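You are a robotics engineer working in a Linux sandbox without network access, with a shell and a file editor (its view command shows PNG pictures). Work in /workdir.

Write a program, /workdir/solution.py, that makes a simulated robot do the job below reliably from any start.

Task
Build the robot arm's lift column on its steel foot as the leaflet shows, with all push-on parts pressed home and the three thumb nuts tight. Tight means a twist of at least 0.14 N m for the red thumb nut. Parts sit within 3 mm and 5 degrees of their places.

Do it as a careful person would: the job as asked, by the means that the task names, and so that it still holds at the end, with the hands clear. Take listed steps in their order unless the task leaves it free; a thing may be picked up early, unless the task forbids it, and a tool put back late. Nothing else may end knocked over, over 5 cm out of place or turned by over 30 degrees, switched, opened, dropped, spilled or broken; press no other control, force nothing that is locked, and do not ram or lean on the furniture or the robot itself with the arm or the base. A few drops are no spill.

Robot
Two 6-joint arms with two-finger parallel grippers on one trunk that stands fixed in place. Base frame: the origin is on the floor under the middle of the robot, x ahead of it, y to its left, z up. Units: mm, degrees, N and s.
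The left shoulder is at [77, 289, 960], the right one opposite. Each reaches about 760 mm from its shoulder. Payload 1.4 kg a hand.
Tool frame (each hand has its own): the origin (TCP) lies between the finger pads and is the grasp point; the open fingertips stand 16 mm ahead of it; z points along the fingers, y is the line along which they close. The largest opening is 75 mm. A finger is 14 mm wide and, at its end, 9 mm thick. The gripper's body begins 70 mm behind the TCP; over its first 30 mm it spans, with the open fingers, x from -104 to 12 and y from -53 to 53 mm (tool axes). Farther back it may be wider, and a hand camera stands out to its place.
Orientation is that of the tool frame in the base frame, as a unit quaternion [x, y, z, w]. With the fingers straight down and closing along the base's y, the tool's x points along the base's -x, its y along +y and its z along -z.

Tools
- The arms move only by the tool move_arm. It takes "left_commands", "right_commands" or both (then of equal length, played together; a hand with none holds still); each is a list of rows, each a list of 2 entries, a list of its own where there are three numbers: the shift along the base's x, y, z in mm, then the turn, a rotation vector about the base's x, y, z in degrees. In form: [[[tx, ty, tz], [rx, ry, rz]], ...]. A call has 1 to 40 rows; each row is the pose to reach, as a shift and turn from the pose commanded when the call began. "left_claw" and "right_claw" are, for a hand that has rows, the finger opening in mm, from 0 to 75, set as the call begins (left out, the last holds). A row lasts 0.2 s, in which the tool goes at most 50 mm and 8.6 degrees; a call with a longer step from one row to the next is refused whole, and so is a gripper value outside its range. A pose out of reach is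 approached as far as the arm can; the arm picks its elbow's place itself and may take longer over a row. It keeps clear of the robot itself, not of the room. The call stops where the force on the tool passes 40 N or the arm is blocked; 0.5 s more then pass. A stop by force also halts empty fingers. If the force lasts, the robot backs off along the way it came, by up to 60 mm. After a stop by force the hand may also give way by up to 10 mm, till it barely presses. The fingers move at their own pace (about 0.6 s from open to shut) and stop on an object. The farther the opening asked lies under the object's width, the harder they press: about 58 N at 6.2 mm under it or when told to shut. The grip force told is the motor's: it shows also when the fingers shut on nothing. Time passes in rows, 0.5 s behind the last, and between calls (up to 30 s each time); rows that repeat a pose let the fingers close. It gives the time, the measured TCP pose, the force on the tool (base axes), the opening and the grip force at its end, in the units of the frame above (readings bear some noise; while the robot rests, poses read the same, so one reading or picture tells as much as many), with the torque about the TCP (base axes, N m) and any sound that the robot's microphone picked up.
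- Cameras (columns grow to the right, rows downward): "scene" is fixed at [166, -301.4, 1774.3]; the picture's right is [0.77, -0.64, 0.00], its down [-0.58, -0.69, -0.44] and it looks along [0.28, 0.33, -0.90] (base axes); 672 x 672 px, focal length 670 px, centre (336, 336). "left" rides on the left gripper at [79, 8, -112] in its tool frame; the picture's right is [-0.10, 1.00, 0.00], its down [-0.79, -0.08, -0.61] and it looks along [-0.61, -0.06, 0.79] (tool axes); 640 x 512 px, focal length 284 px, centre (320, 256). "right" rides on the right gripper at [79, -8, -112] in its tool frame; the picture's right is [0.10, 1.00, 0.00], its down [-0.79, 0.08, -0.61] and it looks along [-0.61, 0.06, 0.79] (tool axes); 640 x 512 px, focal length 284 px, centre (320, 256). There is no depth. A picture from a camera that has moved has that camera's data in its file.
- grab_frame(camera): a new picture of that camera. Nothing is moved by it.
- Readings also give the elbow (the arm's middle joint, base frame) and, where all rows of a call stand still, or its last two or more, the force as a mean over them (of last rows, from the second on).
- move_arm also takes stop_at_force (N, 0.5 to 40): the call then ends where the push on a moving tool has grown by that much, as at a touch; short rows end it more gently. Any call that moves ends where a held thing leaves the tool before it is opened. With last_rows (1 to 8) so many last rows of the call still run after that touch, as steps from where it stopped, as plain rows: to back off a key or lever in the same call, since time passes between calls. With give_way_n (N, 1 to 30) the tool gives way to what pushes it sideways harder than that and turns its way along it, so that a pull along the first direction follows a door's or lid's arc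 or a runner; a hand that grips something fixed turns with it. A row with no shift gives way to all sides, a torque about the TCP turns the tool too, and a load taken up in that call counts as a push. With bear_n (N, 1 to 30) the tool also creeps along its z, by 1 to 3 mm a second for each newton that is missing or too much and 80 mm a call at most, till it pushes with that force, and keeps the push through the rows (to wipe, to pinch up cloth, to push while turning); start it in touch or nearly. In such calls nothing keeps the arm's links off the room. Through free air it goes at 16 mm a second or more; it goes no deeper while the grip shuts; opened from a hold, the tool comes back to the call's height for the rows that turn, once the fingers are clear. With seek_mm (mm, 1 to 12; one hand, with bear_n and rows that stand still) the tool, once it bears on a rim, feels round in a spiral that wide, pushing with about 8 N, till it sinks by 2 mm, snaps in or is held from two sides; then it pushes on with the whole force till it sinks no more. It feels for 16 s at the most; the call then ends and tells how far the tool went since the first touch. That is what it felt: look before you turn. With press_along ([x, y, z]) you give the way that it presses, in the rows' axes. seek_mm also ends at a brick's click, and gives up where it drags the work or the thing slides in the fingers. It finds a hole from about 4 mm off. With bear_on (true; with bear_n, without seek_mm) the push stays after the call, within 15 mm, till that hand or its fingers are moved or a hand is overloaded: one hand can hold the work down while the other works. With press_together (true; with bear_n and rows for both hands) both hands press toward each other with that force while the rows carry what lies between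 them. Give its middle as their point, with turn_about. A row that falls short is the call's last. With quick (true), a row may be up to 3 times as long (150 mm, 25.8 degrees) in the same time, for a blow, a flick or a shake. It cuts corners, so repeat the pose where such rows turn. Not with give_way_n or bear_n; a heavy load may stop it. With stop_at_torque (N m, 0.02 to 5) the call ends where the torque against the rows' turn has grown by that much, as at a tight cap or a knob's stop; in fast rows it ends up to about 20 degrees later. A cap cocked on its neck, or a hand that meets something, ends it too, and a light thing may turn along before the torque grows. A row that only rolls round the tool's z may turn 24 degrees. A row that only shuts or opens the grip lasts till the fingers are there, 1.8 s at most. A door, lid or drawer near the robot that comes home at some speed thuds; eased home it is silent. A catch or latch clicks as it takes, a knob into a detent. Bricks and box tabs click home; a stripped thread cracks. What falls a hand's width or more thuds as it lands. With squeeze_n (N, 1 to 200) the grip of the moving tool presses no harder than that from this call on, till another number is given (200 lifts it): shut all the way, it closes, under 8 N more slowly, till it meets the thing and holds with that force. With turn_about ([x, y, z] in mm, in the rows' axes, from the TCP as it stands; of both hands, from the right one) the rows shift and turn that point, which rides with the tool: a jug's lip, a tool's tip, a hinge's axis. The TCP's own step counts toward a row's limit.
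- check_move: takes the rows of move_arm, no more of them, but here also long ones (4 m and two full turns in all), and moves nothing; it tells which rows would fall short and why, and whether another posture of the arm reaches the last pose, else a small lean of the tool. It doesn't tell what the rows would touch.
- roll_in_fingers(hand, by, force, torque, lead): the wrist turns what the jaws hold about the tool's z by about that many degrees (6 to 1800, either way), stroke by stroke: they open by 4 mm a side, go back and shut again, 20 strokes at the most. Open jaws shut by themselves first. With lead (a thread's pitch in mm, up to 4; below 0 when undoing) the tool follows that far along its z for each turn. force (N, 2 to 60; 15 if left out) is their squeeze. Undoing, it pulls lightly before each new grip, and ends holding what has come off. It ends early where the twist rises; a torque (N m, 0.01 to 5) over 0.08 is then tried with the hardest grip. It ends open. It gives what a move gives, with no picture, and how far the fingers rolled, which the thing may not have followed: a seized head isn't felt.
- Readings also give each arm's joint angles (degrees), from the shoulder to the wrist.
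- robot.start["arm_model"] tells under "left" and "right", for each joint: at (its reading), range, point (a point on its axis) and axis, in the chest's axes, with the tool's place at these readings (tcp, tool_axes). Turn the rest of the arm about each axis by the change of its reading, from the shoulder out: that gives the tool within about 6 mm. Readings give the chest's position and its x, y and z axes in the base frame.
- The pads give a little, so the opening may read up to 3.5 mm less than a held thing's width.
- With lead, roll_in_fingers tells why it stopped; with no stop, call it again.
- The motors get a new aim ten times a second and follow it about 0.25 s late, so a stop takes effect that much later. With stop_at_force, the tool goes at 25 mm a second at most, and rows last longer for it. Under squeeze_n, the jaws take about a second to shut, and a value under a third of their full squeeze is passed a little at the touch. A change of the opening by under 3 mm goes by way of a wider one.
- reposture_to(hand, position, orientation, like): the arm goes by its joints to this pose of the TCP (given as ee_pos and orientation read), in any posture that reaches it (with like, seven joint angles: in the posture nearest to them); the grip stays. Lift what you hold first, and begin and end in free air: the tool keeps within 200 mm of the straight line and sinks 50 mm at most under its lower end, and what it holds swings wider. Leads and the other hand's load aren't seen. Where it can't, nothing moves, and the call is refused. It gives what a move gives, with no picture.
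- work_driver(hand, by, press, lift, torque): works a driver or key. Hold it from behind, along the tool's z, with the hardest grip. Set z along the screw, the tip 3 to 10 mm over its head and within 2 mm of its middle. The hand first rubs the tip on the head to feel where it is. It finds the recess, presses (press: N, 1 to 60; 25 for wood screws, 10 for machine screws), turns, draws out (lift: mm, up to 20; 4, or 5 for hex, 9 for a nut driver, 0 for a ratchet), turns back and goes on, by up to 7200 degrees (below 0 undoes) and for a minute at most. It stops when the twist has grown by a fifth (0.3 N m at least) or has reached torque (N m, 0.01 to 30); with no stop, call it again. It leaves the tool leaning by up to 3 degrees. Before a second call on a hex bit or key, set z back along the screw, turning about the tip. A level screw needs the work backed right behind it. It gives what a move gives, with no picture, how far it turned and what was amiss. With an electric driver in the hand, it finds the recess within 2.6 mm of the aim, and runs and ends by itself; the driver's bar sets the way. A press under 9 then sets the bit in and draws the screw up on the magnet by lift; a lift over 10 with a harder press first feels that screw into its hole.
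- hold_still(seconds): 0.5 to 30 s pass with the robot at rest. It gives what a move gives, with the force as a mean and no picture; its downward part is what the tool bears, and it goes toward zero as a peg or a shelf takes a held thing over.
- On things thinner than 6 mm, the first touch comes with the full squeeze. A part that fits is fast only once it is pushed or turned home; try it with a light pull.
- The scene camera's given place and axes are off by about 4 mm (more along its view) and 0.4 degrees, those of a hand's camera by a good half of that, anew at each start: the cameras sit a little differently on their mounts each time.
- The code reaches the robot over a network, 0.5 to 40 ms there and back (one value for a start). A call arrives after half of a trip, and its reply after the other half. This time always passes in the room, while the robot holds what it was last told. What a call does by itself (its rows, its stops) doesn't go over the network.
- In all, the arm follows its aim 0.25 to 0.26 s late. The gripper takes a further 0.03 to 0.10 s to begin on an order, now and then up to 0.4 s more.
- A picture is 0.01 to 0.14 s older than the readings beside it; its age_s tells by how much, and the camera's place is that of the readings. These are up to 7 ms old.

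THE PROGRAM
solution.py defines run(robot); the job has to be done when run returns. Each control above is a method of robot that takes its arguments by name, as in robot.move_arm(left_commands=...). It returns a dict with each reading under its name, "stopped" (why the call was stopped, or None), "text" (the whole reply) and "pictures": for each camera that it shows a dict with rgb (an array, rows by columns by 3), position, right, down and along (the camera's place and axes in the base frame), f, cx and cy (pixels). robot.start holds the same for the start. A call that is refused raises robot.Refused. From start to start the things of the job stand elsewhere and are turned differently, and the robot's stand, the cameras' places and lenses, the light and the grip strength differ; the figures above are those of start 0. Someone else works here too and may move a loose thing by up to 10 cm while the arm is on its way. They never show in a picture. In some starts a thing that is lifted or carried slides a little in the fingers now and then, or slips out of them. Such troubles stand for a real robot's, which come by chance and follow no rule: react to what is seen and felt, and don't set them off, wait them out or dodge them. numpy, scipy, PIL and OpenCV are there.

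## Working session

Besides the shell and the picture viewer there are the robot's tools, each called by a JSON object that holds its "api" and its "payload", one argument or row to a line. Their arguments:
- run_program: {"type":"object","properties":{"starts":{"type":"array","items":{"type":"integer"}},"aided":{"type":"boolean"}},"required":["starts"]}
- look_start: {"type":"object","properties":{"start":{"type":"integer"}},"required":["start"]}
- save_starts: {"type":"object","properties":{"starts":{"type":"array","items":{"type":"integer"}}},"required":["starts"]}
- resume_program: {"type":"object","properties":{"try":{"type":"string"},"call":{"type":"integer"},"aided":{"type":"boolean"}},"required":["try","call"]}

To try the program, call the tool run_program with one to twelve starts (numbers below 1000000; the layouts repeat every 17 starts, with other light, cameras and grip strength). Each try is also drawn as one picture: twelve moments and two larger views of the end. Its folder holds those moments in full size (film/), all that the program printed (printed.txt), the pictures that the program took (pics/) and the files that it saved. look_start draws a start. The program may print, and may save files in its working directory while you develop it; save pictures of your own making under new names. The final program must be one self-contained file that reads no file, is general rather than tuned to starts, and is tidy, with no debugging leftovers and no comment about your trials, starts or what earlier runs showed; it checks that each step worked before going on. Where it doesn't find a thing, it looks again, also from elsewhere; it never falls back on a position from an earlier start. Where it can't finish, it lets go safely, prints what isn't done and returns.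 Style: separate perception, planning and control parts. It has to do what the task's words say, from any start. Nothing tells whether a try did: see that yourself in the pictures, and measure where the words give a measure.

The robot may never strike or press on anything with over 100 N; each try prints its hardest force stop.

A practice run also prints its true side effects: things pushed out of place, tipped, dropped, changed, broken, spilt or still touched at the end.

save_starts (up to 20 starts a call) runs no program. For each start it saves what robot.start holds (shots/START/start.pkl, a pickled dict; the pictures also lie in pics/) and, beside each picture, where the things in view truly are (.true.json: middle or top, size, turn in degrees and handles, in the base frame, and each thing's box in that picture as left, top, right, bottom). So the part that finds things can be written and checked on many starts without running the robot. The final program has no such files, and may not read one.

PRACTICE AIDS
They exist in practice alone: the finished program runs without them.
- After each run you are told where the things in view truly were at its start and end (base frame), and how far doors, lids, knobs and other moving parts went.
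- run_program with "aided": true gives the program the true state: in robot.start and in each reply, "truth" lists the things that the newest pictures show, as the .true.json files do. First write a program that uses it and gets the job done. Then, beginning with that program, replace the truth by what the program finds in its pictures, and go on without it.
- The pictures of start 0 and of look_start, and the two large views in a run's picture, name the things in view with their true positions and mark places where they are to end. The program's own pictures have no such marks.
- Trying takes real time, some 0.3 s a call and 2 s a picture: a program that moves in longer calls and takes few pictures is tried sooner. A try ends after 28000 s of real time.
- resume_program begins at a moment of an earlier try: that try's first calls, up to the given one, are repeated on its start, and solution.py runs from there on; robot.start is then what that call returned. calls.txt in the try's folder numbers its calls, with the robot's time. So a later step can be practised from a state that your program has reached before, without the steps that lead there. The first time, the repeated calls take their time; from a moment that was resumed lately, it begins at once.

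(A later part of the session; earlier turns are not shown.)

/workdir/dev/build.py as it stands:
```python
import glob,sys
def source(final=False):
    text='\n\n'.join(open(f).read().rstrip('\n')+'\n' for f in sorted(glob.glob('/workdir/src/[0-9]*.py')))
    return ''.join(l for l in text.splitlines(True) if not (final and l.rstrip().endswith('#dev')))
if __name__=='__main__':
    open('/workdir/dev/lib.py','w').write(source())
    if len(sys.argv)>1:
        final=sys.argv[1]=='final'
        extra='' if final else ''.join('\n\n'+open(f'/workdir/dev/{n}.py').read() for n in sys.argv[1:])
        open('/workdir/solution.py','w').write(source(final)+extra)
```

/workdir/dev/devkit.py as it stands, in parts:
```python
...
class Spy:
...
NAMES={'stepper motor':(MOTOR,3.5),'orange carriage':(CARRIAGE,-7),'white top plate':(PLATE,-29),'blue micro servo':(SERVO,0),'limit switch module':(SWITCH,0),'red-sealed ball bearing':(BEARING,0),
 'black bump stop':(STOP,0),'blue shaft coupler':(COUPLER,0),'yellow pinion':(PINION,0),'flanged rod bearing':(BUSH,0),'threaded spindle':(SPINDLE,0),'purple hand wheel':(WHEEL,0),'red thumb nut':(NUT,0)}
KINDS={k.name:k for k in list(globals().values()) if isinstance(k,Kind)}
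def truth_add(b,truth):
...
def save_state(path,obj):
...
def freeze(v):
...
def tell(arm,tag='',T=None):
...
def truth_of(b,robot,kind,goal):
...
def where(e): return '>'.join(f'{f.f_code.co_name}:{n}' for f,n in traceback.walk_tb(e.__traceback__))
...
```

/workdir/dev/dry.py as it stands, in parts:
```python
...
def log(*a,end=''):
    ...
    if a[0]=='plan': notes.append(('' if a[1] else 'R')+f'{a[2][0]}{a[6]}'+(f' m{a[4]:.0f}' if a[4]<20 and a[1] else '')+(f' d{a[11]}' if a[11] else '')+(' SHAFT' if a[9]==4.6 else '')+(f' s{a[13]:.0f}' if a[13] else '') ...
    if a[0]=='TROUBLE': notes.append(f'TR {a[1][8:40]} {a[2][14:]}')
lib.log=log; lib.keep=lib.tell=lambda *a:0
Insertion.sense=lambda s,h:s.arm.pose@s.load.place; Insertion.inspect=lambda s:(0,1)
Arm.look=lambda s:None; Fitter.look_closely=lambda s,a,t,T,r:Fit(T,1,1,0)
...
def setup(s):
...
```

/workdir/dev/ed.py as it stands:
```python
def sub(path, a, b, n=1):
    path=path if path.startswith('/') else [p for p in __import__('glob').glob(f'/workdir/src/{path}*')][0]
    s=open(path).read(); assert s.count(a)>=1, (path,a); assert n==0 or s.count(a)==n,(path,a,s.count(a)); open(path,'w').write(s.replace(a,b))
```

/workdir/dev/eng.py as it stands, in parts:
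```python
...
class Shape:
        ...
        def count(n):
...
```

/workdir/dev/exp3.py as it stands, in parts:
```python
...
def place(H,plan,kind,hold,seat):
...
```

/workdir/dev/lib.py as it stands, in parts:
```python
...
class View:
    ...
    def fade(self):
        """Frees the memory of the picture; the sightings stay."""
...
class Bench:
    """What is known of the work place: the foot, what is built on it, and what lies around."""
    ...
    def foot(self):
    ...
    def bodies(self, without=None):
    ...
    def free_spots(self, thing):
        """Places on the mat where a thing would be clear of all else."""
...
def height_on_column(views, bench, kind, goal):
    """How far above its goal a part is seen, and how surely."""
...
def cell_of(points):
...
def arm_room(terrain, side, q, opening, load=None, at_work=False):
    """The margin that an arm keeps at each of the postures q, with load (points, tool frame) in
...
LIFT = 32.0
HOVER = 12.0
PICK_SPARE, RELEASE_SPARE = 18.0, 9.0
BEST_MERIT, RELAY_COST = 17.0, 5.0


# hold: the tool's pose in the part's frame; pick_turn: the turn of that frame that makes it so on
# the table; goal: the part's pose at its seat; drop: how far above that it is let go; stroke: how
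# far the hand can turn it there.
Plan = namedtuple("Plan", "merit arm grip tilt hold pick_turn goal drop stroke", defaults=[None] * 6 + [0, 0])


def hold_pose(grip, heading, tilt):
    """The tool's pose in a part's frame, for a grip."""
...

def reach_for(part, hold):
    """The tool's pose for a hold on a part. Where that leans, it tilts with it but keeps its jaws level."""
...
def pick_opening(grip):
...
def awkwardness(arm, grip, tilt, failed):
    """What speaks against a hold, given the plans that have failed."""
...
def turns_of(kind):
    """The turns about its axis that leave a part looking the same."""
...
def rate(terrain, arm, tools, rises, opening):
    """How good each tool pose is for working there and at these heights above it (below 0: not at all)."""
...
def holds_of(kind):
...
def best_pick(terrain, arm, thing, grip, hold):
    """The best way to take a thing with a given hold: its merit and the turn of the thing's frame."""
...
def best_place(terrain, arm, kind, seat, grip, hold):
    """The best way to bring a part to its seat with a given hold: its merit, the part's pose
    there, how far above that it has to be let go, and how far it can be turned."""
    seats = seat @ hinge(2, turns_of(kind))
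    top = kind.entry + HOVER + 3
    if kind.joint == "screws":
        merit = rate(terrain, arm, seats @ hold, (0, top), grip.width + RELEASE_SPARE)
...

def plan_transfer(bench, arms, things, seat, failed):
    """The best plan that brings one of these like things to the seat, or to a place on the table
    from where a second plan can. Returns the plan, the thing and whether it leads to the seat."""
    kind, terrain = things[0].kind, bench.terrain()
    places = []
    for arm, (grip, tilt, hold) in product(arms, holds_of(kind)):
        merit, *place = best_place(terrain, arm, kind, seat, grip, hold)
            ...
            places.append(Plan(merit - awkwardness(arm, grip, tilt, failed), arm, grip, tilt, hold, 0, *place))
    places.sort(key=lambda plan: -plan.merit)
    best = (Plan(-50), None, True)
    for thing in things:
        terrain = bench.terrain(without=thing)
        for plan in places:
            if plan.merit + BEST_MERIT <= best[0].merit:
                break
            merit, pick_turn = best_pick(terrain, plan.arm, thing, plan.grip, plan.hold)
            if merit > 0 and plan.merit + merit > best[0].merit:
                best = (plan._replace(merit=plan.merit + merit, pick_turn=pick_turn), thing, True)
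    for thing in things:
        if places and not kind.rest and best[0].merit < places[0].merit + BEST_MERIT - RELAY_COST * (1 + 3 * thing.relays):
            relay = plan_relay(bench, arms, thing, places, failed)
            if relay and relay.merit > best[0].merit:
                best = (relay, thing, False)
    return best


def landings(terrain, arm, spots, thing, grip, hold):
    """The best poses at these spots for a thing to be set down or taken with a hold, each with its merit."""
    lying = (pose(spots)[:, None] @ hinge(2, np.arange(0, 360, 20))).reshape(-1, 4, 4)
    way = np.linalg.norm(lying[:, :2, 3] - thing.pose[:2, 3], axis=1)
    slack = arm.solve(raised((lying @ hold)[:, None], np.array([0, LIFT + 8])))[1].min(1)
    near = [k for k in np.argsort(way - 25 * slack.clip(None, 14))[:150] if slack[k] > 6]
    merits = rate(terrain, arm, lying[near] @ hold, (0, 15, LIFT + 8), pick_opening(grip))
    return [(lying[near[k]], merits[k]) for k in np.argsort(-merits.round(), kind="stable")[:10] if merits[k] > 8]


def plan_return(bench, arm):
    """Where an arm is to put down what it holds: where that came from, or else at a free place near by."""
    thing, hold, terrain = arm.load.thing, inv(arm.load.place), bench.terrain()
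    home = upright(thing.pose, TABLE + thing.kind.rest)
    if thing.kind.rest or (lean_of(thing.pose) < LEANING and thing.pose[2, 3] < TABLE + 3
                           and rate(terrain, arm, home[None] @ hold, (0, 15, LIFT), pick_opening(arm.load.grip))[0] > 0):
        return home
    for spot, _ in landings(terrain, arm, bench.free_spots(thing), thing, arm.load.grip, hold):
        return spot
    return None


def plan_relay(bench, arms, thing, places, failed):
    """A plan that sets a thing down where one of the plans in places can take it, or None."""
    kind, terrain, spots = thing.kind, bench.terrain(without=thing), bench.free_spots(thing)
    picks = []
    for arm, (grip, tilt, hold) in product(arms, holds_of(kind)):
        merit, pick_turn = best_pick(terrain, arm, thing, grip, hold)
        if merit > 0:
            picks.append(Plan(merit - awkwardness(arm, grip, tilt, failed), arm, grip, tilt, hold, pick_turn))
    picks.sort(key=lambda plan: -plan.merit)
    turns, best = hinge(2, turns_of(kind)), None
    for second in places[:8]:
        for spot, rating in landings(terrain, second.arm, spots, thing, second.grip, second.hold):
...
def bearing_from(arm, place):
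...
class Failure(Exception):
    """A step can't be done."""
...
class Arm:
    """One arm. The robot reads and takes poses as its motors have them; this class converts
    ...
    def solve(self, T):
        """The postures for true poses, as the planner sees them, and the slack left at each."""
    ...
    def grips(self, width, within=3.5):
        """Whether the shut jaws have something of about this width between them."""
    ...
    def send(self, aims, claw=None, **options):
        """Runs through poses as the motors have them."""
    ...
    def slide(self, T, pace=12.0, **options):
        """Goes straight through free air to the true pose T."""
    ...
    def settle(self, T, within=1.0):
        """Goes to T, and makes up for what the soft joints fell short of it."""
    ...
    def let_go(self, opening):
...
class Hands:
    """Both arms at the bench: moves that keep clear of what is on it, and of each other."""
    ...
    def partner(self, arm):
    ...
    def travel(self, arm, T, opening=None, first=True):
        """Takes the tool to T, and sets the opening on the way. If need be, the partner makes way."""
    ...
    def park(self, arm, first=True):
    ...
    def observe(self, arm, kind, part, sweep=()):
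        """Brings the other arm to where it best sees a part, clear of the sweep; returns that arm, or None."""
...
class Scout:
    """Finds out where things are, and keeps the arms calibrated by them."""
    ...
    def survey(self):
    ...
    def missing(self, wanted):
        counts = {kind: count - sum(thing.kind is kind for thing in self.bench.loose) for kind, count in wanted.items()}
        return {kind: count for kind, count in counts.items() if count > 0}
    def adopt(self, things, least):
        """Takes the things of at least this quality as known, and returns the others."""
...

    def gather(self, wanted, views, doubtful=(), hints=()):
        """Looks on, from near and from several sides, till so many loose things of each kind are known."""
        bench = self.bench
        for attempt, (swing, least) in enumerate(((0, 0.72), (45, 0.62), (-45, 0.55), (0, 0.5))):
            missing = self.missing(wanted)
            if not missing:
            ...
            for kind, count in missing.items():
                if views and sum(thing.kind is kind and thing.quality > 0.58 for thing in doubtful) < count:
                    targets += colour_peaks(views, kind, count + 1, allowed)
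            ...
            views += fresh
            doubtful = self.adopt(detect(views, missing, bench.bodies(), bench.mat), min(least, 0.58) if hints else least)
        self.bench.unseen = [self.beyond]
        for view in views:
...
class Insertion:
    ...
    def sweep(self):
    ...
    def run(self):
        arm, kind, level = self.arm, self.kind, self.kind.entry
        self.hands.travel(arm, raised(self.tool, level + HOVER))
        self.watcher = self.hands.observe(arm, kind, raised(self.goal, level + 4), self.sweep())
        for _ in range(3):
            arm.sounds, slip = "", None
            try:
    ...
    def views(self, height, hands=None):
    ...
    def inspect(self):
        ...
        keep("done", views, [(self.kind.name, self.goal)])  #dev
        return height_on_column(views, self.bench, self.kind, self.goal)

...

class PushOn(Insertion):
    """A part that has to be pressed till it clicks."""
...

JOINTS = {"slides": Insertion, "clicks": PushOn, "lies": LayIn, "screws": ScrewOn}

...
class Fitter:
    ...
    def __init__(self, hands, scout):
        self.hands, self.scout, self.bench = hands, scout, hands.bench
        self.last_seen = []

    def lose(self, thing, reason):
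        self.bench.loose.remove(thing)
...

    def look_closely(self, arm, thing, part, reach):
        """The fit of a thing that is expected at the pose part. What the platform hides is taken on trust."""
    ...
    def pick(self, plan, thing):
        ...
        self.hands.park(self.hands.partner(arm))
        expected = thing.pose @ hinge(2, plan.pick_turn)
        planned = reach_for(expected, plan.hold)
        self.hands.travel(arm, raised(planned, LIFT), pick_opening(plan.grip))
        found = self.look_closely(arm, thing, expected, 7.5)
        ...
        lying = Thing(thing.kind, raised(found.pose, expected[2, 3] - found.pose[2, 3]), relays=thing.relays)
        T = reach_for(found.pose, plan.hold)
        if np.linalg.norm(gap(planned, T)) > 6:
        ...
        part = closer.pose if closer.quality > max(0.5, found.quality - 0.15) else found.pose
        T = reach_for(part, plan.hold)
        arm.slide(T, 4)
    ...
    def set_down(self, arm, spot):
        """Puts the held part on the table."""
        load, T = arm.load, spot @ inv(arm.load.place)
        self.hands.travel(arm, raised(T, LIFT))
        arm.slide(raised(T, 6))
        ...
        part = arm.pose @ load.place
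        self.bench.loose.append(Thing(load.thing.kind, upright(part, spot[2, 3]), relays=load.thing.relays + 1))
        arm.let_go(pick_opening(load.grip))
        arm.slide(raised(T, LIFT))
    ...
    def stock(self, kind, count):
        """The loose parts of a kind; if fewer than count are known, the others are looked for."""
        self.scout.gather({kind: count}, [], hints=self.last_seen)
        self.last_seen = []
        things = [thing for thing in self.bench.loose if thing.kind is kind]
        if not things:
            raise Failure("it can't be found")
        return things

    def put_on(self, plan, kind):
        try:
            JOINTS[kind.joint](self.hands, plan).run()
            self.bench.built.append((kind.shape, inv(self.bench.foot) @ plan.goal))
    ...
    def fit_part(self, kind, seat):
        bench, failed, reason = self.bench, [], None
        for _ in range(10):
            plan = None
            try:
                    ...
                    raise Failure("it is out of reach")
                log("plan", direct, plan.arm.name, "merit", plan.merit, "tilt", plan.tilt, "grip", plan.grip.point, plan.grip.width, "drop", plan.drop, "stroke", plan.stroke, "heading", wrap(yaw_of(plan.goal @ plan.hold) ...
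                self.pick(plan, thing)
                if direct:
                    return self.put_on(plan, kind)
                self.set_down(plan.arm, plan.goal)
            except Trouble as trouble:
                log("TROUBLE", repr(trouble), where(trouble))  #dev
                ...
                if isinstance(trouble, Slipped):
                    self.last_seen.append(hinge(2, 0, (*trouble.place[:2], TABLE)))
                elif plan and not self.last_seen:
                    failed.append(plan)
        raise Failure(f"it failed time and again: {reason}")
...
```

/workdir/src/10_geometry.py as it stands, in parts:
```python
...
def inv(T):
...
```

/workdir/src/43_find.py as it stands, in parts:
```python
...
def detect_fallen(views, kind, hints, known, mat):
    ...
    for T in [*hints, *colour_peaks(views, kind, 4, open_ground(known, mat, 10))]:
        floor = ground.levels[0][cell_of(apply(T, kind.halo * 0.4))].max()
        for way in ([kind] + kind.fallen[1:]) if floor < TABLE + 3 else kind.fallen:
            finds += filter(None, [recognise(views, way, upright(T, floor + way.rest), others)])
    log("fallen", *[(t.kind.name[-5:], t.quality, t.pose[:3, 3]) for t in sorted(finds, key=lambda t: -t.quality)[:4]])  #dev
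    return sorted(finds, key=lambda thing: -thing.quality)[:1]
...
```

```bash
cd /workdir/dev; cat > e2.py <<'E'
from ed import sub
sub('43','''        floor = ground.levels[0][cell_of(apply(T, kind.halo * 0.4))].max()
        for way in ([kind] + kind.fallen[1:]) if floor < TABLE + 3 else kind.fallen:
            finds += filter(None, [recognise(views, way, upright(T, floor + way.rest), others)])
''','''        for floor in {ground.levels[0][cell_of(apply(T, kind.halo * share))].max() for share in (0.1, 0.8)}:
            for way in kind.fallen if floor > TABLE else [kind] + kind.fallen[1:]:
                finds += filter(None, [recognise(views, way, upright(T, floor + way.rest), others)])
''')
# planning
sub('55','''BEST_MERIT, RELAY_COST = 17.0, 5.0
''','''BEST_MERIT, RELAY_COST = 17.0, 5.0
SLANTS = (0, 10, -10, 16, -16)
LOW_TILTS = (-28, 50)
''')
sub('55','''# hold: the tool's pose in the part's frame; pick_turn: the turn of that frame that makes it so on
# the table; goal: the part's pose at its seat; drop: how far above that it is let go; stroke: how
# far the hand can turn it there.
Plan = namedtuple("Plan", "merit arm grip tilt hold pick_turn goal drop stroke", defaults=[None] * 6 + [0, 0])
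''','''# hold: the tool's pose in the part's frame; pick_turn: the turn of that frame that makes it so on
# the table; goal: the part's pose at its seat; drop: how far above that it is let go; stroke: how
# far the hand can turn it there; slant: how far the hand leans sideways as it takes the part.
Plan = namedtuple("Plan", "merit arm grip tilt hold pick_turn goal drop stroke slant", defaults=[None] * 6 + [0] * 3)
''')
sub('55','''def reach_for(part, hold):''','''def slanted(hold, slant):
    """A hold that leans sideways about the middle of the pads. The jaws set the part square to it as they shut."""
    pads = hinge(2, yaw_of(hold), apply(hold, [(0, 0, 10)])[0])
    return raised(pads @ hinge(0, slant) @ inv(pads) @ hold, abs(slant) / 8)


def tilt_of(hold):
    """The tilt that a hold has, in the frame of its part."""
    return np.degrees(np.arctan2(-hold[2, 0], -hold[2, 2]))


def leaning(kind, hold, tilt):
    """The pose in which a part touches the ground under its frame when the hand that holds it has this tilt."""
    jaws = hold[:3, 1] * [1, 1, 0]
    T = pose(R=turn(jaws / np.linalg.norm(jaws) * wrap(tilt_of(hold) - tilt)))
    tips = apply(T @ hold, [(-6.4, 0, 16), (5.6, 0, 16)])
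    return raised(T, max(-apply(T, np.vstack(kind.shape.pieces))[:, 2].min(), 1 - tips[:, 2].min()))


def reach_for(part, hold):''')
sub('55','''    seats = seat @ hinge(2, turns_of(kind))
    top = kind.entry + HOVER + 3
''','''    fallen, kind, hold = kind is not kind.part, kind.part, inv(kind.attitude) @ hold
    if fallen and not kind.rest:
        return 90 - 0.6 * max(abs(wrap(tilt_of(hold) - np.mean(LOW_TILTS))) - np.ptp(LOW_TILTS) / 2 - 6, 0), None, 0, 0
    seats = seat @ hinge(2, turns_of(kind))
    top = kind.entry + HOVER + 3
''')
sub('55','''    there, how far above that it has to be let go, and how far it can be turned."""''','''    there, how far above that it has to be let go, and how far it can be turned. A fallen part
    that can stand is to be stood on the table first; its merit tells how nearly the hold allows that."""''')
sub('55','''def plan_transfer(bench, arms, things, seat, failed):
    """The best plan that brings one of these like things to the seat, or to a place on the table
    from where a second plan can. Returns the plan, the thing and whether it leads to the seat."""
    kind, terrain = things[0].kind, bench.terrain()
''','''def plan_transfer(bench, arms, things, seat, failed):
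    """The best plan that brings one of these like things to the seat, or to a place on the table
    from where a second plan can. Returns the plan, the thing and whether it leads to the seat.
    The hand takes a thing aslant only where there is no other way."""
    kind, terrain = things[0].kind, bench.terrain()
''')
sub('55','''    places.sort(key=lambda plan: -plan.merit)
    best = (Plan(-50), None, True)
    for thing in things:
        terrain = bench.terrain(without=thing)
        for plan in places:
            if plan.merit + BEST_MERIT <= best[0].merit:
                break
            merit, pick_turn = best_pick(terrain, plan.arm, thing, plan.grip, plan.hold)
            if merit > 0 and plan.merit + merit > best[0].merit:
                best = (plan._replace(merit=plan.merit + merit, pick_turn=pick_turn), thing, True)
    for thing in things:
        if places and not kind.rest and best[0].merit < places[0].merit + BEST_MERIT - RELAY_COST * (1 + 3 * thing.relays):
            relay = plan_relay(bench, arms, thing, places, failed)
            if relay and relay.merit > best[0].merit:
                best = (relay, thing, False)
    return best
''','''    places.sort(key=lambda plan: -plan.merit)
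    best = (Plan(-50), None, True)
    for slant in SLANTS:
        for thing in things:
            terrain = bench.terrain(without=thing)
            for plan in places:
                if plan.merit + BEST_MERIT <= best[0].merit:
                    break
                merit, pick_turn = best_pick(terrain, plan.arm, thing, plan.grip, slanted(plan.hold, slant))
                if merit > 0 and plan.merit + merit > best[0].merit:
                    best = (plan._replace(merit=plan.merit + merit, pick_turn=pick_turn, slant=slant), thing, True)
        for thing in things:
            if places and not kind.rest and best[0].merit < places[0].merit + BEST_MERIT - RELAY_COST * (1 + 3 * thing.relays):
                relay = plan_relay(bench, arms, thing, places, failed, slant)
                if relay and relay.merit > best[0].merit:
                    best = (relay, thing, False)
        if best[1] and not slant:
            break
    return best


def plan_touch(bench, arms, kind, goal):
    """The best plan for shutting the jaws on a part that lies at its goal, or None."""
    terrain, plans = bench.terrain(), []
    for arm, (grip, tilt, hold) in product(arms, holds_of(kind)):
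        merit = rate(terrain, arm, (goal @ raised(hold, 6))[None], (0, 15, LIFT), pick_opening(grip))[0]
        if merit > 0:
            plans.append(Plan(merit - awkwardness(arm, grip, tilt, ()), arm, grip, tilt, raised(hold, 6), 0, goal))
    return max(plans, key=lambda plan: plan.merit, default=None)
''')
sub('55','''    """Where an arm is to put down what it holds: where that came from, or else at a free place near by."""
    thing, hold, terrain = arm.load.thing, inv(arm.load.place), bench.terrain()
    home = upright(thing.pose, TABLE + thing.kind.rest)
    if thing.kind.rest or (lean_of(thing.pose) < LEANING and thing.pose[2, 3] < TABLE + 3
                           and rate(terrain, arm, home[None] @ hold, (0, 15, LIFT), pick_opening(arm.load.grip))[0] > 0):
        return home
    for spot, _ in landings(terrain, arm, bench.free_spots(thing), thing, arm.load.grip, hold):
        return spot
    return None


def plan_relay(bench, arms, thing, places, failed):''','''    """Where an arm is to put down what it holds: where that came from, or else at a free place
    near by, as nearly upright as the hand can."""
    thing, grip, terrain = arm.load.thing, arm.load.grip, bench.terrain()
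    kind, hold, home = thing.kind, inv(arm.load.place @ thing.kind.attitude), upright(thing.pose, TABLE + thing.kind.rest)
    if kind.rest or (kind is kind.part and lean_of(thing.pose) < LEANING
                     and rate(terrain, arm, home[None] @ hold, (0, 15, LIFT), pick_opening(grip))[0] > 0):
        return home
    spots = bench.free_spots(thing)
    for tilt in sorted([np.clip(tilt_of(hold), -32, 60), *range(-32, 60, 3)], key=lambda tilt: abs(wrap(tilt - tilt_of(hold)))):
        T = leaning(kind.part, hold, tilt)
        for spot, _ in landings(terrain, arm, spots, thing, grip, T @ hold):
            return spot @ T @ inv(kind.attitude)
    return None


def plan_relay(bench, arms, thing, places, failed, slant):''')
sub('55','''        merit, pick_turn = best_pick(terrain, arm, thing, grip, hold)
        if merit > 0:
            picks.append(Plan(merit - awkwardness(arm, grip, tilt, failed), arm, grip, tilt, hold, pick_turn))
''','''        merit, pick_turn = best_pick(terrain, arm, thing, grip, slanted(hold, slant))
        if merit > 0:
            picks.append(Plan(merit - awkwardness(arm, grip, tilt, failed), arm, grip, tilt, hold, pick_turn, slant=slant))
''')
sub('55','''    for second in places[:8]:''','''    for second in places[:8 * bool(picks)]:''')
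# survey
sub('80','''sum(thing.kind is kind for thing in self.bench.loose)''','''sum(thing.kind.part is kind for thing in self.bench.loose)''')
sub('80','''    def gather(self, wanted, views, doubtful=(), hints=()):
        """Looks on, from near and from several sides, till so many loose things of each kind are known."""
        bench = self.bench
        for attempt, (swing, least) in enumerate(((0, 0.72), (45, 0.62), (-45, 0.55), (0, 0.5))):
''','''    def gather(self, wanted, views, doubtful=(), hints=(), dropped=False):
        """Looks on, from near and from several sides, till so many loose things of each kind are known.
        hints are the places where things were lost; what has dropped may lie in any way."""
        bench = self.bench
        for attempt, (swing, least) in enumerate(((0, 0.72), (45, 0.62), (-45, 0.55), (0, 0.5))):
''')
sub('80','''                if views and sum(thing.kind is kind and thing.quality > 0.58 for thing in doubtful) < count:''','''                if views and sum(thing.kind.part is kind and thing.quality > 0.58 for thing in doubtful) < count:''')
sub('80','''            doubtful = self.adopt(detect(views, missing, bench.bodies(), bench.mat), min(least, 0.58) if hints else least)
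''','''            if dropped or (hints and attempt > 1):
                finds = detect_fallen(views, *missing, hints, bench.bodies(), bench.mat)
                doubtful = self.adopt(finds, least if attempt else 1)
            else:
                doubtful = self.adopt(detect(views, missing, bench.bodies(), bench.mat), min(least, 0.58) if hints else least)
''')
# insertion
sub('85','''        self.hands.travel(arm, raised(self.tool, level + HOVER))
        self.watcher = self.hands.observe(arm, kind, raised(self.goal, level + 4), self.sweep())
        for _ in range(3):
''','''        self.hands.travel(arm, raised(self.tool, level + HOVER))
        self.watcher = self.hands.observe(arm, kind, raised(self.goal, level + 4), self.sweep())
        for _ in range(3):
''')
sub('85','''        return height_on_column(views, self.bench, self.kind, self.goal)''','''        self.off, sureness = find_on_column(views, self.bench, self.kind, self.goal)
        return self.off[2], sureness''')
sub('85','''class PushOn(Insertion):''','''class HangOn(Insertion):
    """The carriage, which has play on its rods. It has to lie straight for the rod bearings to go in."""

    ASKEW = 1.3

    def run(self):
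        super().run()
        plan = abs(self.off[5]) > self.ASKEW and plan_touch(self.bench, self.hands.arms, self.kind, self.goal)
        for attempt in range(3):
            if plan and abs(self.off[5]) > self.ASKEW:
                with suppress(Trouble):
                    self.straighten(plan, -0.7 * self.off[5] * bool(attempt))

    def straighten(self, plan, beyond):
        """Shuts the jaws lightly on the carriage where it ought to lie, or so many degrees beyond."""
        arm, opening = plan.arm, pick_opening(plan.grip)
        self.arm, self.watcher, self.tool = arm, None, self.goal @ hinge(2, beyond) @ plan.hold
        self.bench.unseen.append((self.kind.shape, self.goal))
        try:
            self.hands.park(self.hands.partner(arm))
            self.hands.travel(arm, raised(self.tool, 20), opening)
        finally:
            self.bench.unseen.pop()
        self.tool = arm.pose @ inv(self.views(0)[0].tool) @ self.tool
        arm.settle(raised(self.tool, 20))
        self.shift(0, limit=10)
        arm.send(arm.aim[None], 0, squeeze_n=12)
        tell(arm, "straighten", self.tool)  #dev
        arm.let_go(opening)
        arm.slide(raised(self.tool, 20))
        self.inspect()
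        log("askew", self.off, "truth", truth_of(self.bench, arm.robot, self.kind, self.goal))  #dev


class PushOn(Insertion):''')
sub('85','''JOINTS = {"slides": Insertion, ''','''JOINTS = {"slides": Insertion, "hangs": HangOn, ''')
# fitter
sub('88','''        self.last_seen = []

    def lose''','''        self.last_seen, self.dropped = [], False

    def lose''')
sub('88','''        expected = thing.pose @ hinge(2, plan.pick_turn)
        planned = reach_for(expected, plan.hold)
''','''        expected, hold = thing.pose @ hinge(2, plan.pick_turn), slanted(plan.hold, plan.slant)
        planned = reach_for(expected, hold)
''')
sub('88','''reach_for(found.pose, plan.hold)''','''reach_for(found.pose, hold)''')
sub('88','''reach_for(part, plan.hold)''','''reach_for(part, hold)''')
sub('88','''        """Puts the held part on the table."""
        load, T = arm.load, spot @ inv(arm.load.place)
''','''        """Puts the held part on the table. What isn't set down flat has to be looked for anew."""
        load, T = arm.load, spot @ inv(arm.load.place)
        kind = load.thing.kind
''')
sub('88','''        self.bench.loose.append(Thing(load.thing.kind, upright(part, spot[2, 3]), relays=load.thing.relays + 1))
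''','''        if kind is kind.part and lean_of(spot) < 5:
            self.bench.loose.append(Thing(kind, upright(part, TABLE + kind.rest), relays=load.thing.relays + 1))
        else:
            self.note_drop(part[:3, 3])
''')
sub('88','''    def look_closely(''','''    def note_drop(self, place):
        self.last_seen.append(pose((*place[:2], TABLE)))
        self.dropped = True

    def look_closely(''')
sub('88','''        """The loose parts of a kind; if fewer than count are known, the others are looked for."""
        self.scout.gather({kind: count}, [], hints=self.last_seen)
        self.last_seen = []
        things = [thing for thing in self.bench.loose if thing.kind is kind]
        if not things:
            raise Failure("it can't be found")
        return things

    def put_on(self, plan, kind):
        try:
''','''        """The loose parts of a kind, or a fallen one if none stands. If fewer than count are known, the others are looked for."""
        self.scout.gather({kind: count}, [], hints=self.last_seen, dropped=self.dropped)
        if not self.scout.missing({kind: count}):
            self.last_seen, self.dropped = [], False
        things = [thing for thing in self.bench.loose if thing.kind.part is kind]
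        if not things:
            raise Failure("it can't be found")
        return [thing for thing in things if thing.kind is kind] or things[:1]

    def put_on(self, plan, kind):
        load = plan.arm.load
        attitude = load.thing.kind.attitude
        load.thing.kind, load.gripped, load.place = kind, load.gripped @ attitude, load.place @ attitude
        try:
''')
sub('88','''        for _ in range(10):
            plan = None''','''        for _ in range(14):
            plan = None''')
sub('88','''                if direct:
                    return self.put_on(plan, kind)
                self.set_down(plan.arm, plan.goal)
''','''                if not direct:
                    self.set_down(plan.arm, plan.goal)
                elif plan.goal is not None:
                    return self.put_on(plan, kind)
''')
sub('88','''                    self.last_seen.append(hinge(2, 0, (*trouble.place[:2], TABLE)))
                elif plan and not self.last_seen:
''','''                    self.note_drop(trouble.place)
                elif plan:
''')
sub('88','''"heading", wrap(yaw_of(plan.goal @ plan.hold) - 180), "t", plan.arm.robot.clock)''','''"slant", plan.slant, "t", plan.arm.robot.clock, thing.kind.name)''')
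sub('/workdir/dev/devkit.py','''KINDS={k.name:k for k in list(globals().values()) if isinstance(k,Kind)}''','''KINDS={k.name:k for k in [STAND]+ORDER+[f for k in ORDER for f in k.fallen]}''')
sub('/workdir/dev/dry.py','''Insertion.inspect=lambda s:(0,1)''','''Insertion.inspect=lambda s:(0,1); Insertion.off=np.array([0,0,0,0,0,2.]); Insertion.views=lambda s,h:[Fake2(s.arm.pose)]; Fake2=namedtuple('V','tool')''')
sub('/workdir/dev/dry.py','''    if a[0]=='TROUBLE\'''','''    if a[0]=='plan' and a[15]: notes.append(f'slant{a[15]}')
    if a[0]=='TROUBLE\'''')
E
python e2.py; python build.py; cat > t63.py <<'E'
from dry import *
import glob
for k in (NUT,):
    h=hold_pose(k.grips[0],30,40); print(tilt_of(h), tilt_of(leaning(k,h,20)@h), lean_of(leaning(k,h,20)))
for k in ORDER: print([(f.name[-6:],round(f.height),[(np.round(g.point,1).tolist(),g.headings) for g in f.grips[:2]]) for f in k.fallen[1:]])
seen=set()
for f in sorted(glob.glob('../runs/0[23][018]_*/state0.pkl'))[::-1]:
    run=f.split('/')[2]; L=int(run.split('start')[1])%17
    if run[:3] not in('028','030','031') or L in seen: continue
    seen.add(L); R,H,F=setup(run+'/state0.pkl'); b=H.bench
    for k in ORDER[:5]:
        for s in k.seats: b.built.append((k.shape,pose(s)))
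    b.loose=[t for t in b.loose if t.kind not in ORDER[:6]]
    p=plan_touch(b,H.arms,CARRIAGE,b.foot@pose(CARRIAGE.seats[0])); print(L,run,p and (round(p.merit),p.arm.name,p.grip.point,p.tilt,round(yaw_of(p.hold))))
E
timeout 400 python t63.py; timeout 100 python dry.py 18-19 031_start84/state0.pkl
```

```text
40.000000000000014 20.00000000000001 20.00000000000001
[('r 1 90', 42, [([1.5, 0.0, 17.0], (0, 180))])]
[(' 1 101', 24, [([7.8, 0.0, 6.3], (0, 180)), ([6.8, 0.0, 1.5], (0, 180))]), (' 0 110', 15, [([0.0, -7.4, 1.5], (90, 270))]), ('h 0 73', 15, [([0.0, -7.6, 5.9], (90, 270))])]
[('r 1 90', 18, [([-2.5, 0.0, 5.2], (0, 180)), ([3.5, 0.0, 5.2], (0, 180))])]
[('1 93.4', 21, [([76.9, 0.0, 2.0], (0, 180))])]
[('p 1 90', 27, [([-5.2, 0.0, 9.6], (0, 180)), ([-0.8, 0.0, 9.6], (0, 180))])]
[]
[('g 1 71', 29, [([8.2, 0.0, 13.7], (0, 180)), ([13.0, 0.0, 15.3], (0, 180))])]
[('o 0 90', 12, [([0.0, 9.0, 2.0], (90, 270))]), ('o 1 90', 23, [([-9.0, 0.0, 7.4], (0, 180))])]
[('n 1 40', 21, [([-3.9, 0.0, 5.3], (0, 180))]), ('n 1 90', 23, [([-6.0, 0.0, 7.5], (0, 180))]), (' 1 180', 14, [([0.0, 0.0, 2.0], None)])]
[]
[('g 1 90', 23, [([-2.0, 0.0, 7.3], (0, 180))])]
[('t 1 90', 21, [([-3.5, 0.0, 6.5], (0, 180))]), (' 1 180', 12, [([0.0, 0.0, 1.5], None)])]
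[('l 1 56', 30, [([-6.6, -0.0, 9.5], (0, 180))]), ('l 1 90', 28, [([-8.0, -0.0, 10.2], (0, 180))]), (' 1 180', 20, [([0.0, 0.0, 4.0], None)])]
8 031_start93 (14, 'left', (0, -50, 2.5), 39, -90)
7 031_start92 (14, 'left', (0, -50, 2.5), 39, -90)
3 031_start88 (11, 'left', (-58, 0, 3), -26, 0)
16 031_start84 (11, 'right', (58, 0, 3), -26, 180)
15 031_start83 (14, 'left', (0, -50, 2.5), 39, -90)
14 031_start82 (14, 'right', (0, -50, 2.5), 39, -90)
13 030_start81 (13, 'right', (0, -50, 2.5), -5, 90)
12 030_start80 (16, 'left', (0, -50, 2.5), 0, 90)
11 030_start79 (16, 'left', (0, -50, 2.5), 0, 90)
10 030_start78 (10, 'right', (58, 0, 3), 56, 0)
9 030_start77 (13, 'right', (0, -50, 2.5), -10, 90)
6 030_start74 (14, 'left', (0, -50, 2.5), 39, -90)
5 028_start73 (16, 'right', (0, -50, 2.5), 8, 90)
4 028_start72 (10, 'left', (-58, 0, 3), 56, 180)
2 028_start70 (14, 'right', (0, -50, 2.5), 39, -90)
1 028_start69 (11, 'right', (58, 0, 3), -26, 180)
0 028_start68 (14, 'right', (0, -50, 2.5), 39, -90)
S 031_start84/state0.pkl: whee r39 slant-16; | calls 14 t 24 cpu 6
```

```bash
cd /workdir/dev; cat > exp14.py <<'E'
def run(robot):
    sys.stdout=open('log.txt','w',buffering=1); robot=Spy(robot)
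    import os
    no=os.getcwd().split('start')[-1]; cfg=json.load(open('/workdir/dev/cfg.json'))[no]
    H=Hands([Arm(robot,h) for h in SIDES],Bench()); S=Scout(H); S.survey(); b=H.bench; F=Fitter(H,S)
    global detect_fallen
    df=detect_fallen; count=[0]
    def spy(views,kind,hints,known,mat):
        count[0]+=1; tr=[t for t in robot.all[::-1] if t['name'] in NAMES and NAMES[t['name']][0] is kind]
        tr=[t for t in tr if not any(np.linalg.norm(x.pose[:2,3]-t['centre'][:2])<12 for x in b.loose if x.kind is kind)][:1]
        save_state(f'f{count[0]:02d}.pkl',dict(views=[freeze(v) for v in views],kind=kind,hints=hints,known=known,mat=mat,truth=tr))
        log(f'f{count[0]} truth',*[(np.array(t['centre']),t['tilt'],t['yaw'],np.array(t['foot_top_z'])) for t in tr],len(views)); return df(views,kind,hints,known,mat)
    detect_fallen=spy
    def put_on(plan,kind):
        log('RESTORED',lean_of(plan.arm.pose@plan.arm.load.place@plan.arm.load.thing.kind.attitude)); F.put_back()
    F.put_on=put_on
    for i,(n,angle,where_) in enumerate(cfg):
        kind=ORDER[n]; print('==',i,kind.name,angle,'call',robot.n,'t',robot.clock,'cpu',round(time.process_time())); hidden=[]
        try:
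            if angle is not None:
                picks=[]
                for thing in [t for t in b.loose if t.kind is kind]:
                    ter=b.terrain(thing)
                    for arm,(grip,tilt,hold) in product(H.arms,holds_of(kind)):
                        if grip.width>6:
                            m,pt=best_pick(ter,arm,thing,grip,hold)
                            if m>8: picks.append((tilt*np.sign(angle),Plan(m,arm,grip,tilt,hold,pt),thing))
                _,plan,thing=min(picks,key=lambda p:p[0]); F.pick(plan,thing); arm=plan.arm; ter=b.terrain(); T=None
                spots=b.free_spots(Thing(CARRIAGE if kind is SPINDLE else MOTOR,thing.pose)) if where_ is None else apply(b.foot,[(*where_,0)])
                room=np.array([min(np.linalg.norm(s[:2]-P[:2,3])-sh.ball[1]*(sh is not LEAFLET) for sh,P in b.bodies()) for s in spots]).clip(None,55)
                for s in spots[np.argsort(np.linalg.norm(spots[:,:2]-[430,60*arm.side],axis=1)/8-room)][:40]:
                    for z in (45,60,75,90,110,140):
                        for dh in (0,30,-30,60,-60):
                            G=tool_at(s+[0,0,z],bearing_from(arm,s)+dh,min(plan.tilt+angle,85)); q,sl=arm.solve(G)
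                            if T is None and sl>3 and arm_room(ter,arm.side,q,OPEN,arm.cargo)[0]>=6: T=G
                    if T is not None: break
                H.travel(arm,T); part=arm.pose@arm.load.place; log('DROP',part[:3,3],lean_of(part)); arm.let_go(60); F.note_drop(part[:3,3])
            hidden=[t for t in b.loose if t.kind is kind][:len(kind.seats)-1]
            stock=F.stock; F.stock=lambda k,c:(stock(k,c),[t for t in b.loose if t.kind.part is k and t not in hidden])[1]
            try: F.fit_part(kind,kind.seats[0])
            finally: F.stock=stock
        except Exception as e:
            print('ERR',repr(e)[:200],where(e),'t',robot.clock)
            for v in S.views: v.fade()
            save_state(f'error{i}.pkl',(S,robot.n)); F.last_seen=[]; F.dropped=False
            for a in H.arms:
                if a.load: a.let_go(OPEN)
        for v in S.views: v.fade()
    print('== 99 end call',robot.n,'t',robot.clock)
E
python - <<'E'
import json
# ORDER: 0 motor,1 switch,2 coupler,3 spindle,4 stop,5 carriage,6 bush,7 servo,8 pinion,9 plate,10 bearing,11 nut,12 wheel
json.dump({"101":[[12,None,None],[1,90,None],[11,90,None],[7,90,None]],
"102":[[6,90,None],[2,90,None],[8,90,None],[3,90,None]],
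"103":[[0,1e-3,[7,7]],[12,90,None],[4,90,None],[1,60,None]],
"106":[[0,90,None],[11,110,None],[6,1e-3,[45,-45]],[10,90,None]]},open('cfg.json','w'))
E
python build.py devkit exp14
```

```text
(no output)
```

{"api": "run_program", "payload": {
  "starts": [101,102,103,106],
  "aided": true
}}

```text
start 101: the program ran to its end; ended at 2089 s after 999 calls; force stops 0; side effects: none; picture: runs/032_start101/film.png
truly, at the start (base frame, mm): column foot middle [365.0, -29.0, 838.0], turned -88.0 degrees; stepper motor middle [554.0, -220.0, 772.0], turned 16.0 degrees; orange carriage middle [329.0, 189.0, 751.0], turned -51.0 degrees; blue micro servo middle [600.0, -308.0, 758.0], turned 165.0 degrees; white top plate middle [510.0, 176.0, 749.0], turned -89.0 degrees; red-sealed ball bearing middle [561.0, -144.0, 746.0], turned -101.0 degrees; black bump stop middle [323.0, -272.0, 750.0], turned -125.0 degrees; flanged rod bearing middle [269.0, -209.0, 760.0], turned 147.0 degrees; black bump stop middle [459.0, -313.0, 750.0], turned -79.0 degrees; flanged rod bearing middle [488.0, -121.0, 760.0], turned 136.0 degrees; black bump stop middle [535.0, -355.0, 750.0], turned 75.0 degrees; flanged rod bearing middle [430.0, -200.0, 760.0], turned -90.0 degrees; blue shaft coupler middle [375.0, -228.0, 754.0], turned -75.0 degrees; threaded spindle middle [543.0, -95.0, 815.0], turned -90.0 degrees; limit switch module middle [444.0, -358.0, 755.0], turned -49.0 degrees; yellow pinion middle [518.0, -300.0, 749.0], turned -17.0 degrees
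truly, at the end (base frame, mm): column foot middle [365.0, -29.0, 838.0], turned -88.0 degrees; stepper motor middle [554.0, -220.0, 772.0], turned 16.0 degrees; orange carriage middle [329.0, 189.0, 751.0], turned -51.0 degrees; blue micro servo middle [524.0, -329.0, 748.0], turned 120.0 degrees; white top plate middle [510.0, 176.0, 749.0], turned -89.0 degrees; red-sealed ball bearing middle [561.0, -144.0, 746.0], turned -101.0 degrees; black bump stop middle [323.0, -272.0, 750.0], turned -125.0 degrees; flanged rod bearing middle [269.0, -209.0, 760.0], turned 147.0 degrees; black bump stop middle [457.0, -316.0, 750.0], turned -78.0 degrees; flanged rod bearing middle [488.0, -121.0, 760.0], turned 136.0 degrees; black bump stop middle [530.0, -361.0, 750.0], turned 71.0 degrees; flanged rod bearing middle [430.0, -200.0, 760.0], turned -90.0 degrees; blue shaft coupler middle [375.0, -228.0, 754.0], turned -75.0 degrees; threaded spindle middle [543.0, -95.0, 815.0], turned -90.0 degrees; limit switch module middle [568.0, 27.0, 748.0], turned -91.0 degrees; yellow pinion middle [519.0, -290.0, 749.0], turned -9.0 degrees

start 102: the program ran to its end; ended at 840 s after 435 calls; force stops 0; side effects: none; picture: runs/032_start102/film.png
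truly, at the start (base frame, mm): column foot middle [466.0, 6.0, 838.0], turned -88.0 degrees; stepper motor middle [588.0, -143.0, 772.0], turned -139.0 degrees; orange carriage middle [417.0, 242.0, 751.0], turned -90.0 degrees; blue micro servo middle [602.0, -253.0, 758.0], turned -34.0 degrees; white top plate middle [565.0, 267.0, 749.0], turned 76.0 degrees; red-sealed ball bearing middle [564.0, -203.0, 746.0], turned 175.0 degrees; black bump stop middle [322.0, -51.0, 750.0], turned -122.0 degrees; flanged rod bearing middle [477.0, -120.0, 760.0], turned -152.0 degrees; black bump stop middle [420.0, -154.0, 750.0], turned 142.0 degrees; flanged rod bearing middle [366.0, -204.0, 760.0], turned 5.0 degrees; black bump stop middle [547.0, -290.0, 750.0], turned 106.0 degrees; flanged rod bearing middle [326.0, 20.0, 760.0], turned -108.0 degrees; blue shaft coupler middle [335.0, 110.0, 754.0], turned -172.0 degrees; threaded spindle middle [593.0, -45.0, 815.0], turned -90.0 degrees; limit switch module middle [520.0, -187.0, 755.0], turned 90.0 degrees; yellow pinion middle [432.0, -272.0, 749.0], turned 13.0 degrees
truly, at the end (base frame, mm):

start 103: the program ran to its end; ended at 1562 s after 863 calls; force stops 0; side effects: none; picture: runs/032_start103/film.png
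truly, at the start (base frame, mm): column foot middle [352.0, -16.0, 838.0], turned -87.0 degrees; stepper motor middle [503.0, 81.0, 772.0], turned -90.0 degrees; orange carriage middle [316.0, 212.0, 751.0], turned 165.0 degrees; blue micro servo middle [446.0, -291.0, 758.0], turned 83.0 degrees; white top plate middle [481.0, 240.0, 749.0], turned -90.0 degrees; red-sealed ball bearing middle [438.0, -201.0, 746.0], turned 16.0 degrees; black bump stop middle [499.0, -261.0, 750.0], turned -119.0 degrees; flanged rod bearing middle [331.0, -187.0, 760.0], turned 14.0 degrees; black bump stop middle [235.0, 86.0, 750.0], turned 79.0 degrees; flanged rod bearing middle [312.0, -305.0, 760.0], turned -38.0 degrees; black bump stop middle [439.0, -148.0, 750.0], turned 143.0 degrees; flanged rod bearing middle [243.0, -297.0, 760.0], turned 5.0 degrees; blue shaft coupler middle [257.0, -243.0, 754.0], turned -141.0 degrees; threaded spindle middle [493.0, -45.0, 815.0], turned -90.0 degrees; limit switch module middle [239.0, -64.0, 755.0], turned 16.0 degrees; yellow pinion middle [504.0, -204.0, 749.0], turned 81.0 degrees
truly, at the end (base frame, mm): column foot middle [352.0, -16.0, 838.0], turned -87.0 degrees; stepper motor middle [513.0, 67.0, 772.0], turned -87.0 degrees; orange carriage middle [316.0, 212.0, 751.0], turned 165.0 degrees; blue micro servo middle [446.0, -291.0, 758.0], turned 83.0 degrees; white top plate middle [481.0, 240.0, 749.0], turned -89.0 degrees; red-sealed ball bearing middle [438.0, -201.0, 746.0], turned 16.0 degrees; black bump stop middle [499.0, -261.0, 750.0], turned -119.0 degrees; flanged rod bearing middle [331.0, -187.0, 760.0], turned 14.0 degrees; black bump stop middle [375.0, 150.0, 750.0], turned -71.0 degrees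; flanged rod bearing middle [312.0, -305.0, 760.0], turned -38.0 degrees; black bump stop middle [439.0, -148.0, 750.0], turned 143.0 degrees; flanged rod bearing middle [243.0, -297.0, 760.0], turned 5.0 degrees; blue shaft coupler middle [257.0, -243.0, 754.0], turned -141.0 degrees; threaded spindle middle [493.0, -45.0, 815.0], turned -90.0 degrees; limit switch module middle [590.0, -294.0, 748.0], turned -52.0 degrees; yellow pinion middle [504.0, -204.0, 749.0], turned 81.0 degrees

start 106: the program ran to its end; ended at 494 s after 214 calls; force stops 0; side effects: none; picture: runs/032_start106/film.png
truly, at the start (base frame, mm): column foot middle [352.0, -32.0, 838.0], turned -92.0 degrees; stepper motor middle [478.0, 51.0, 772.0], turned -91.0 degrees; orange carriage middle [309.0, 162.0, 751.0], turned 0.0 degrees; blue micro servo middle [480.0, -202.0, 758.0], turned 62.0 degrees; white top plate middle [504.0, 264.0, 749.0], turned -3.0 degrees; red-sealed ball bearing middle [400.0, -248.0, 746.0], turned -107.0 degrees; black bump stop middle [233.0, -108.0, 750.0], turned 153.0 degrees; flanged rod bearing middle [288.0, -195.0, 760.0], turned 48.0 degrees; black bump stop middle [236.0, -6.0, 750.0], turned 148.0 degrees; flanged rod bearing middle [275.0, -269.0, 760.0], turned -90.0 degrees; black bump stop middle [515.0, -284.0, 750.0], turned 51.0 degrees; flanged rod bearing middle [226.0, -337.0, 760.0], turned 155.0 degrees; blue shaft coupler middle [428.0, -346.0, 754.0], turned 44.0 degrees; threaded spindle middle [493.0, -95.0, 815.0], turned -90.0 degrees; limit switch module middle [571.0, -327.0, 755.0], turned -72.0 degrees; yellow pinion middle [312.0, -328.0, 749.0], turned 165.0 degrees
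truly, at the end (base frame, mm): column foot middle [352.0, -32.0, 838.0], turned -92.0 degrees; stepper motor middle [435.0, 139.0, 772.0], turned -120.0 degrees; orange carriage middle [309.0, 162.0, 751.0], turned 0.0 degrees; white top plate middle [504.0, 264.0, 749.0], turned -3.0 degrees; red-sealed ball bearing middle [344.0, -294.0, 746.0], turned 97.0 degrees; black bump stop middle [233.0, -108.0, 750.0], turned 153.0 degrees; flanged rod bearing middle [288.0, -195.0, 760.0], turned 48.0 degrees; black bump stop middle [236.0, -6.0, 750.0], turned 148.0 degrees; flanged rod bearing middle [277.0, -268.0, 760.0], turned -90.0 degrees; black bump stop middle [515.0, -284.0, 750.0], turned 51.0 degrees; flanged rod bearing middle [226.0, -337.0, 760.0], turned 155.0 degrees; blue shaft coupler middle [428.0, -346.0, 754.0], turned 44.0 degrees; threaded spindle middle [493.0, -95.0, 815.0], turned -90.0 degrees; limit switch module middle [571.0, -327.0, 755.0], turned -72.0 degrees; yellow pinion middle [312.0, -328.0, 749.0], turned 165.0 degrees; purple hand wheel middle [643.0, -344.0, 752.0], turned -163.0 degrees
```

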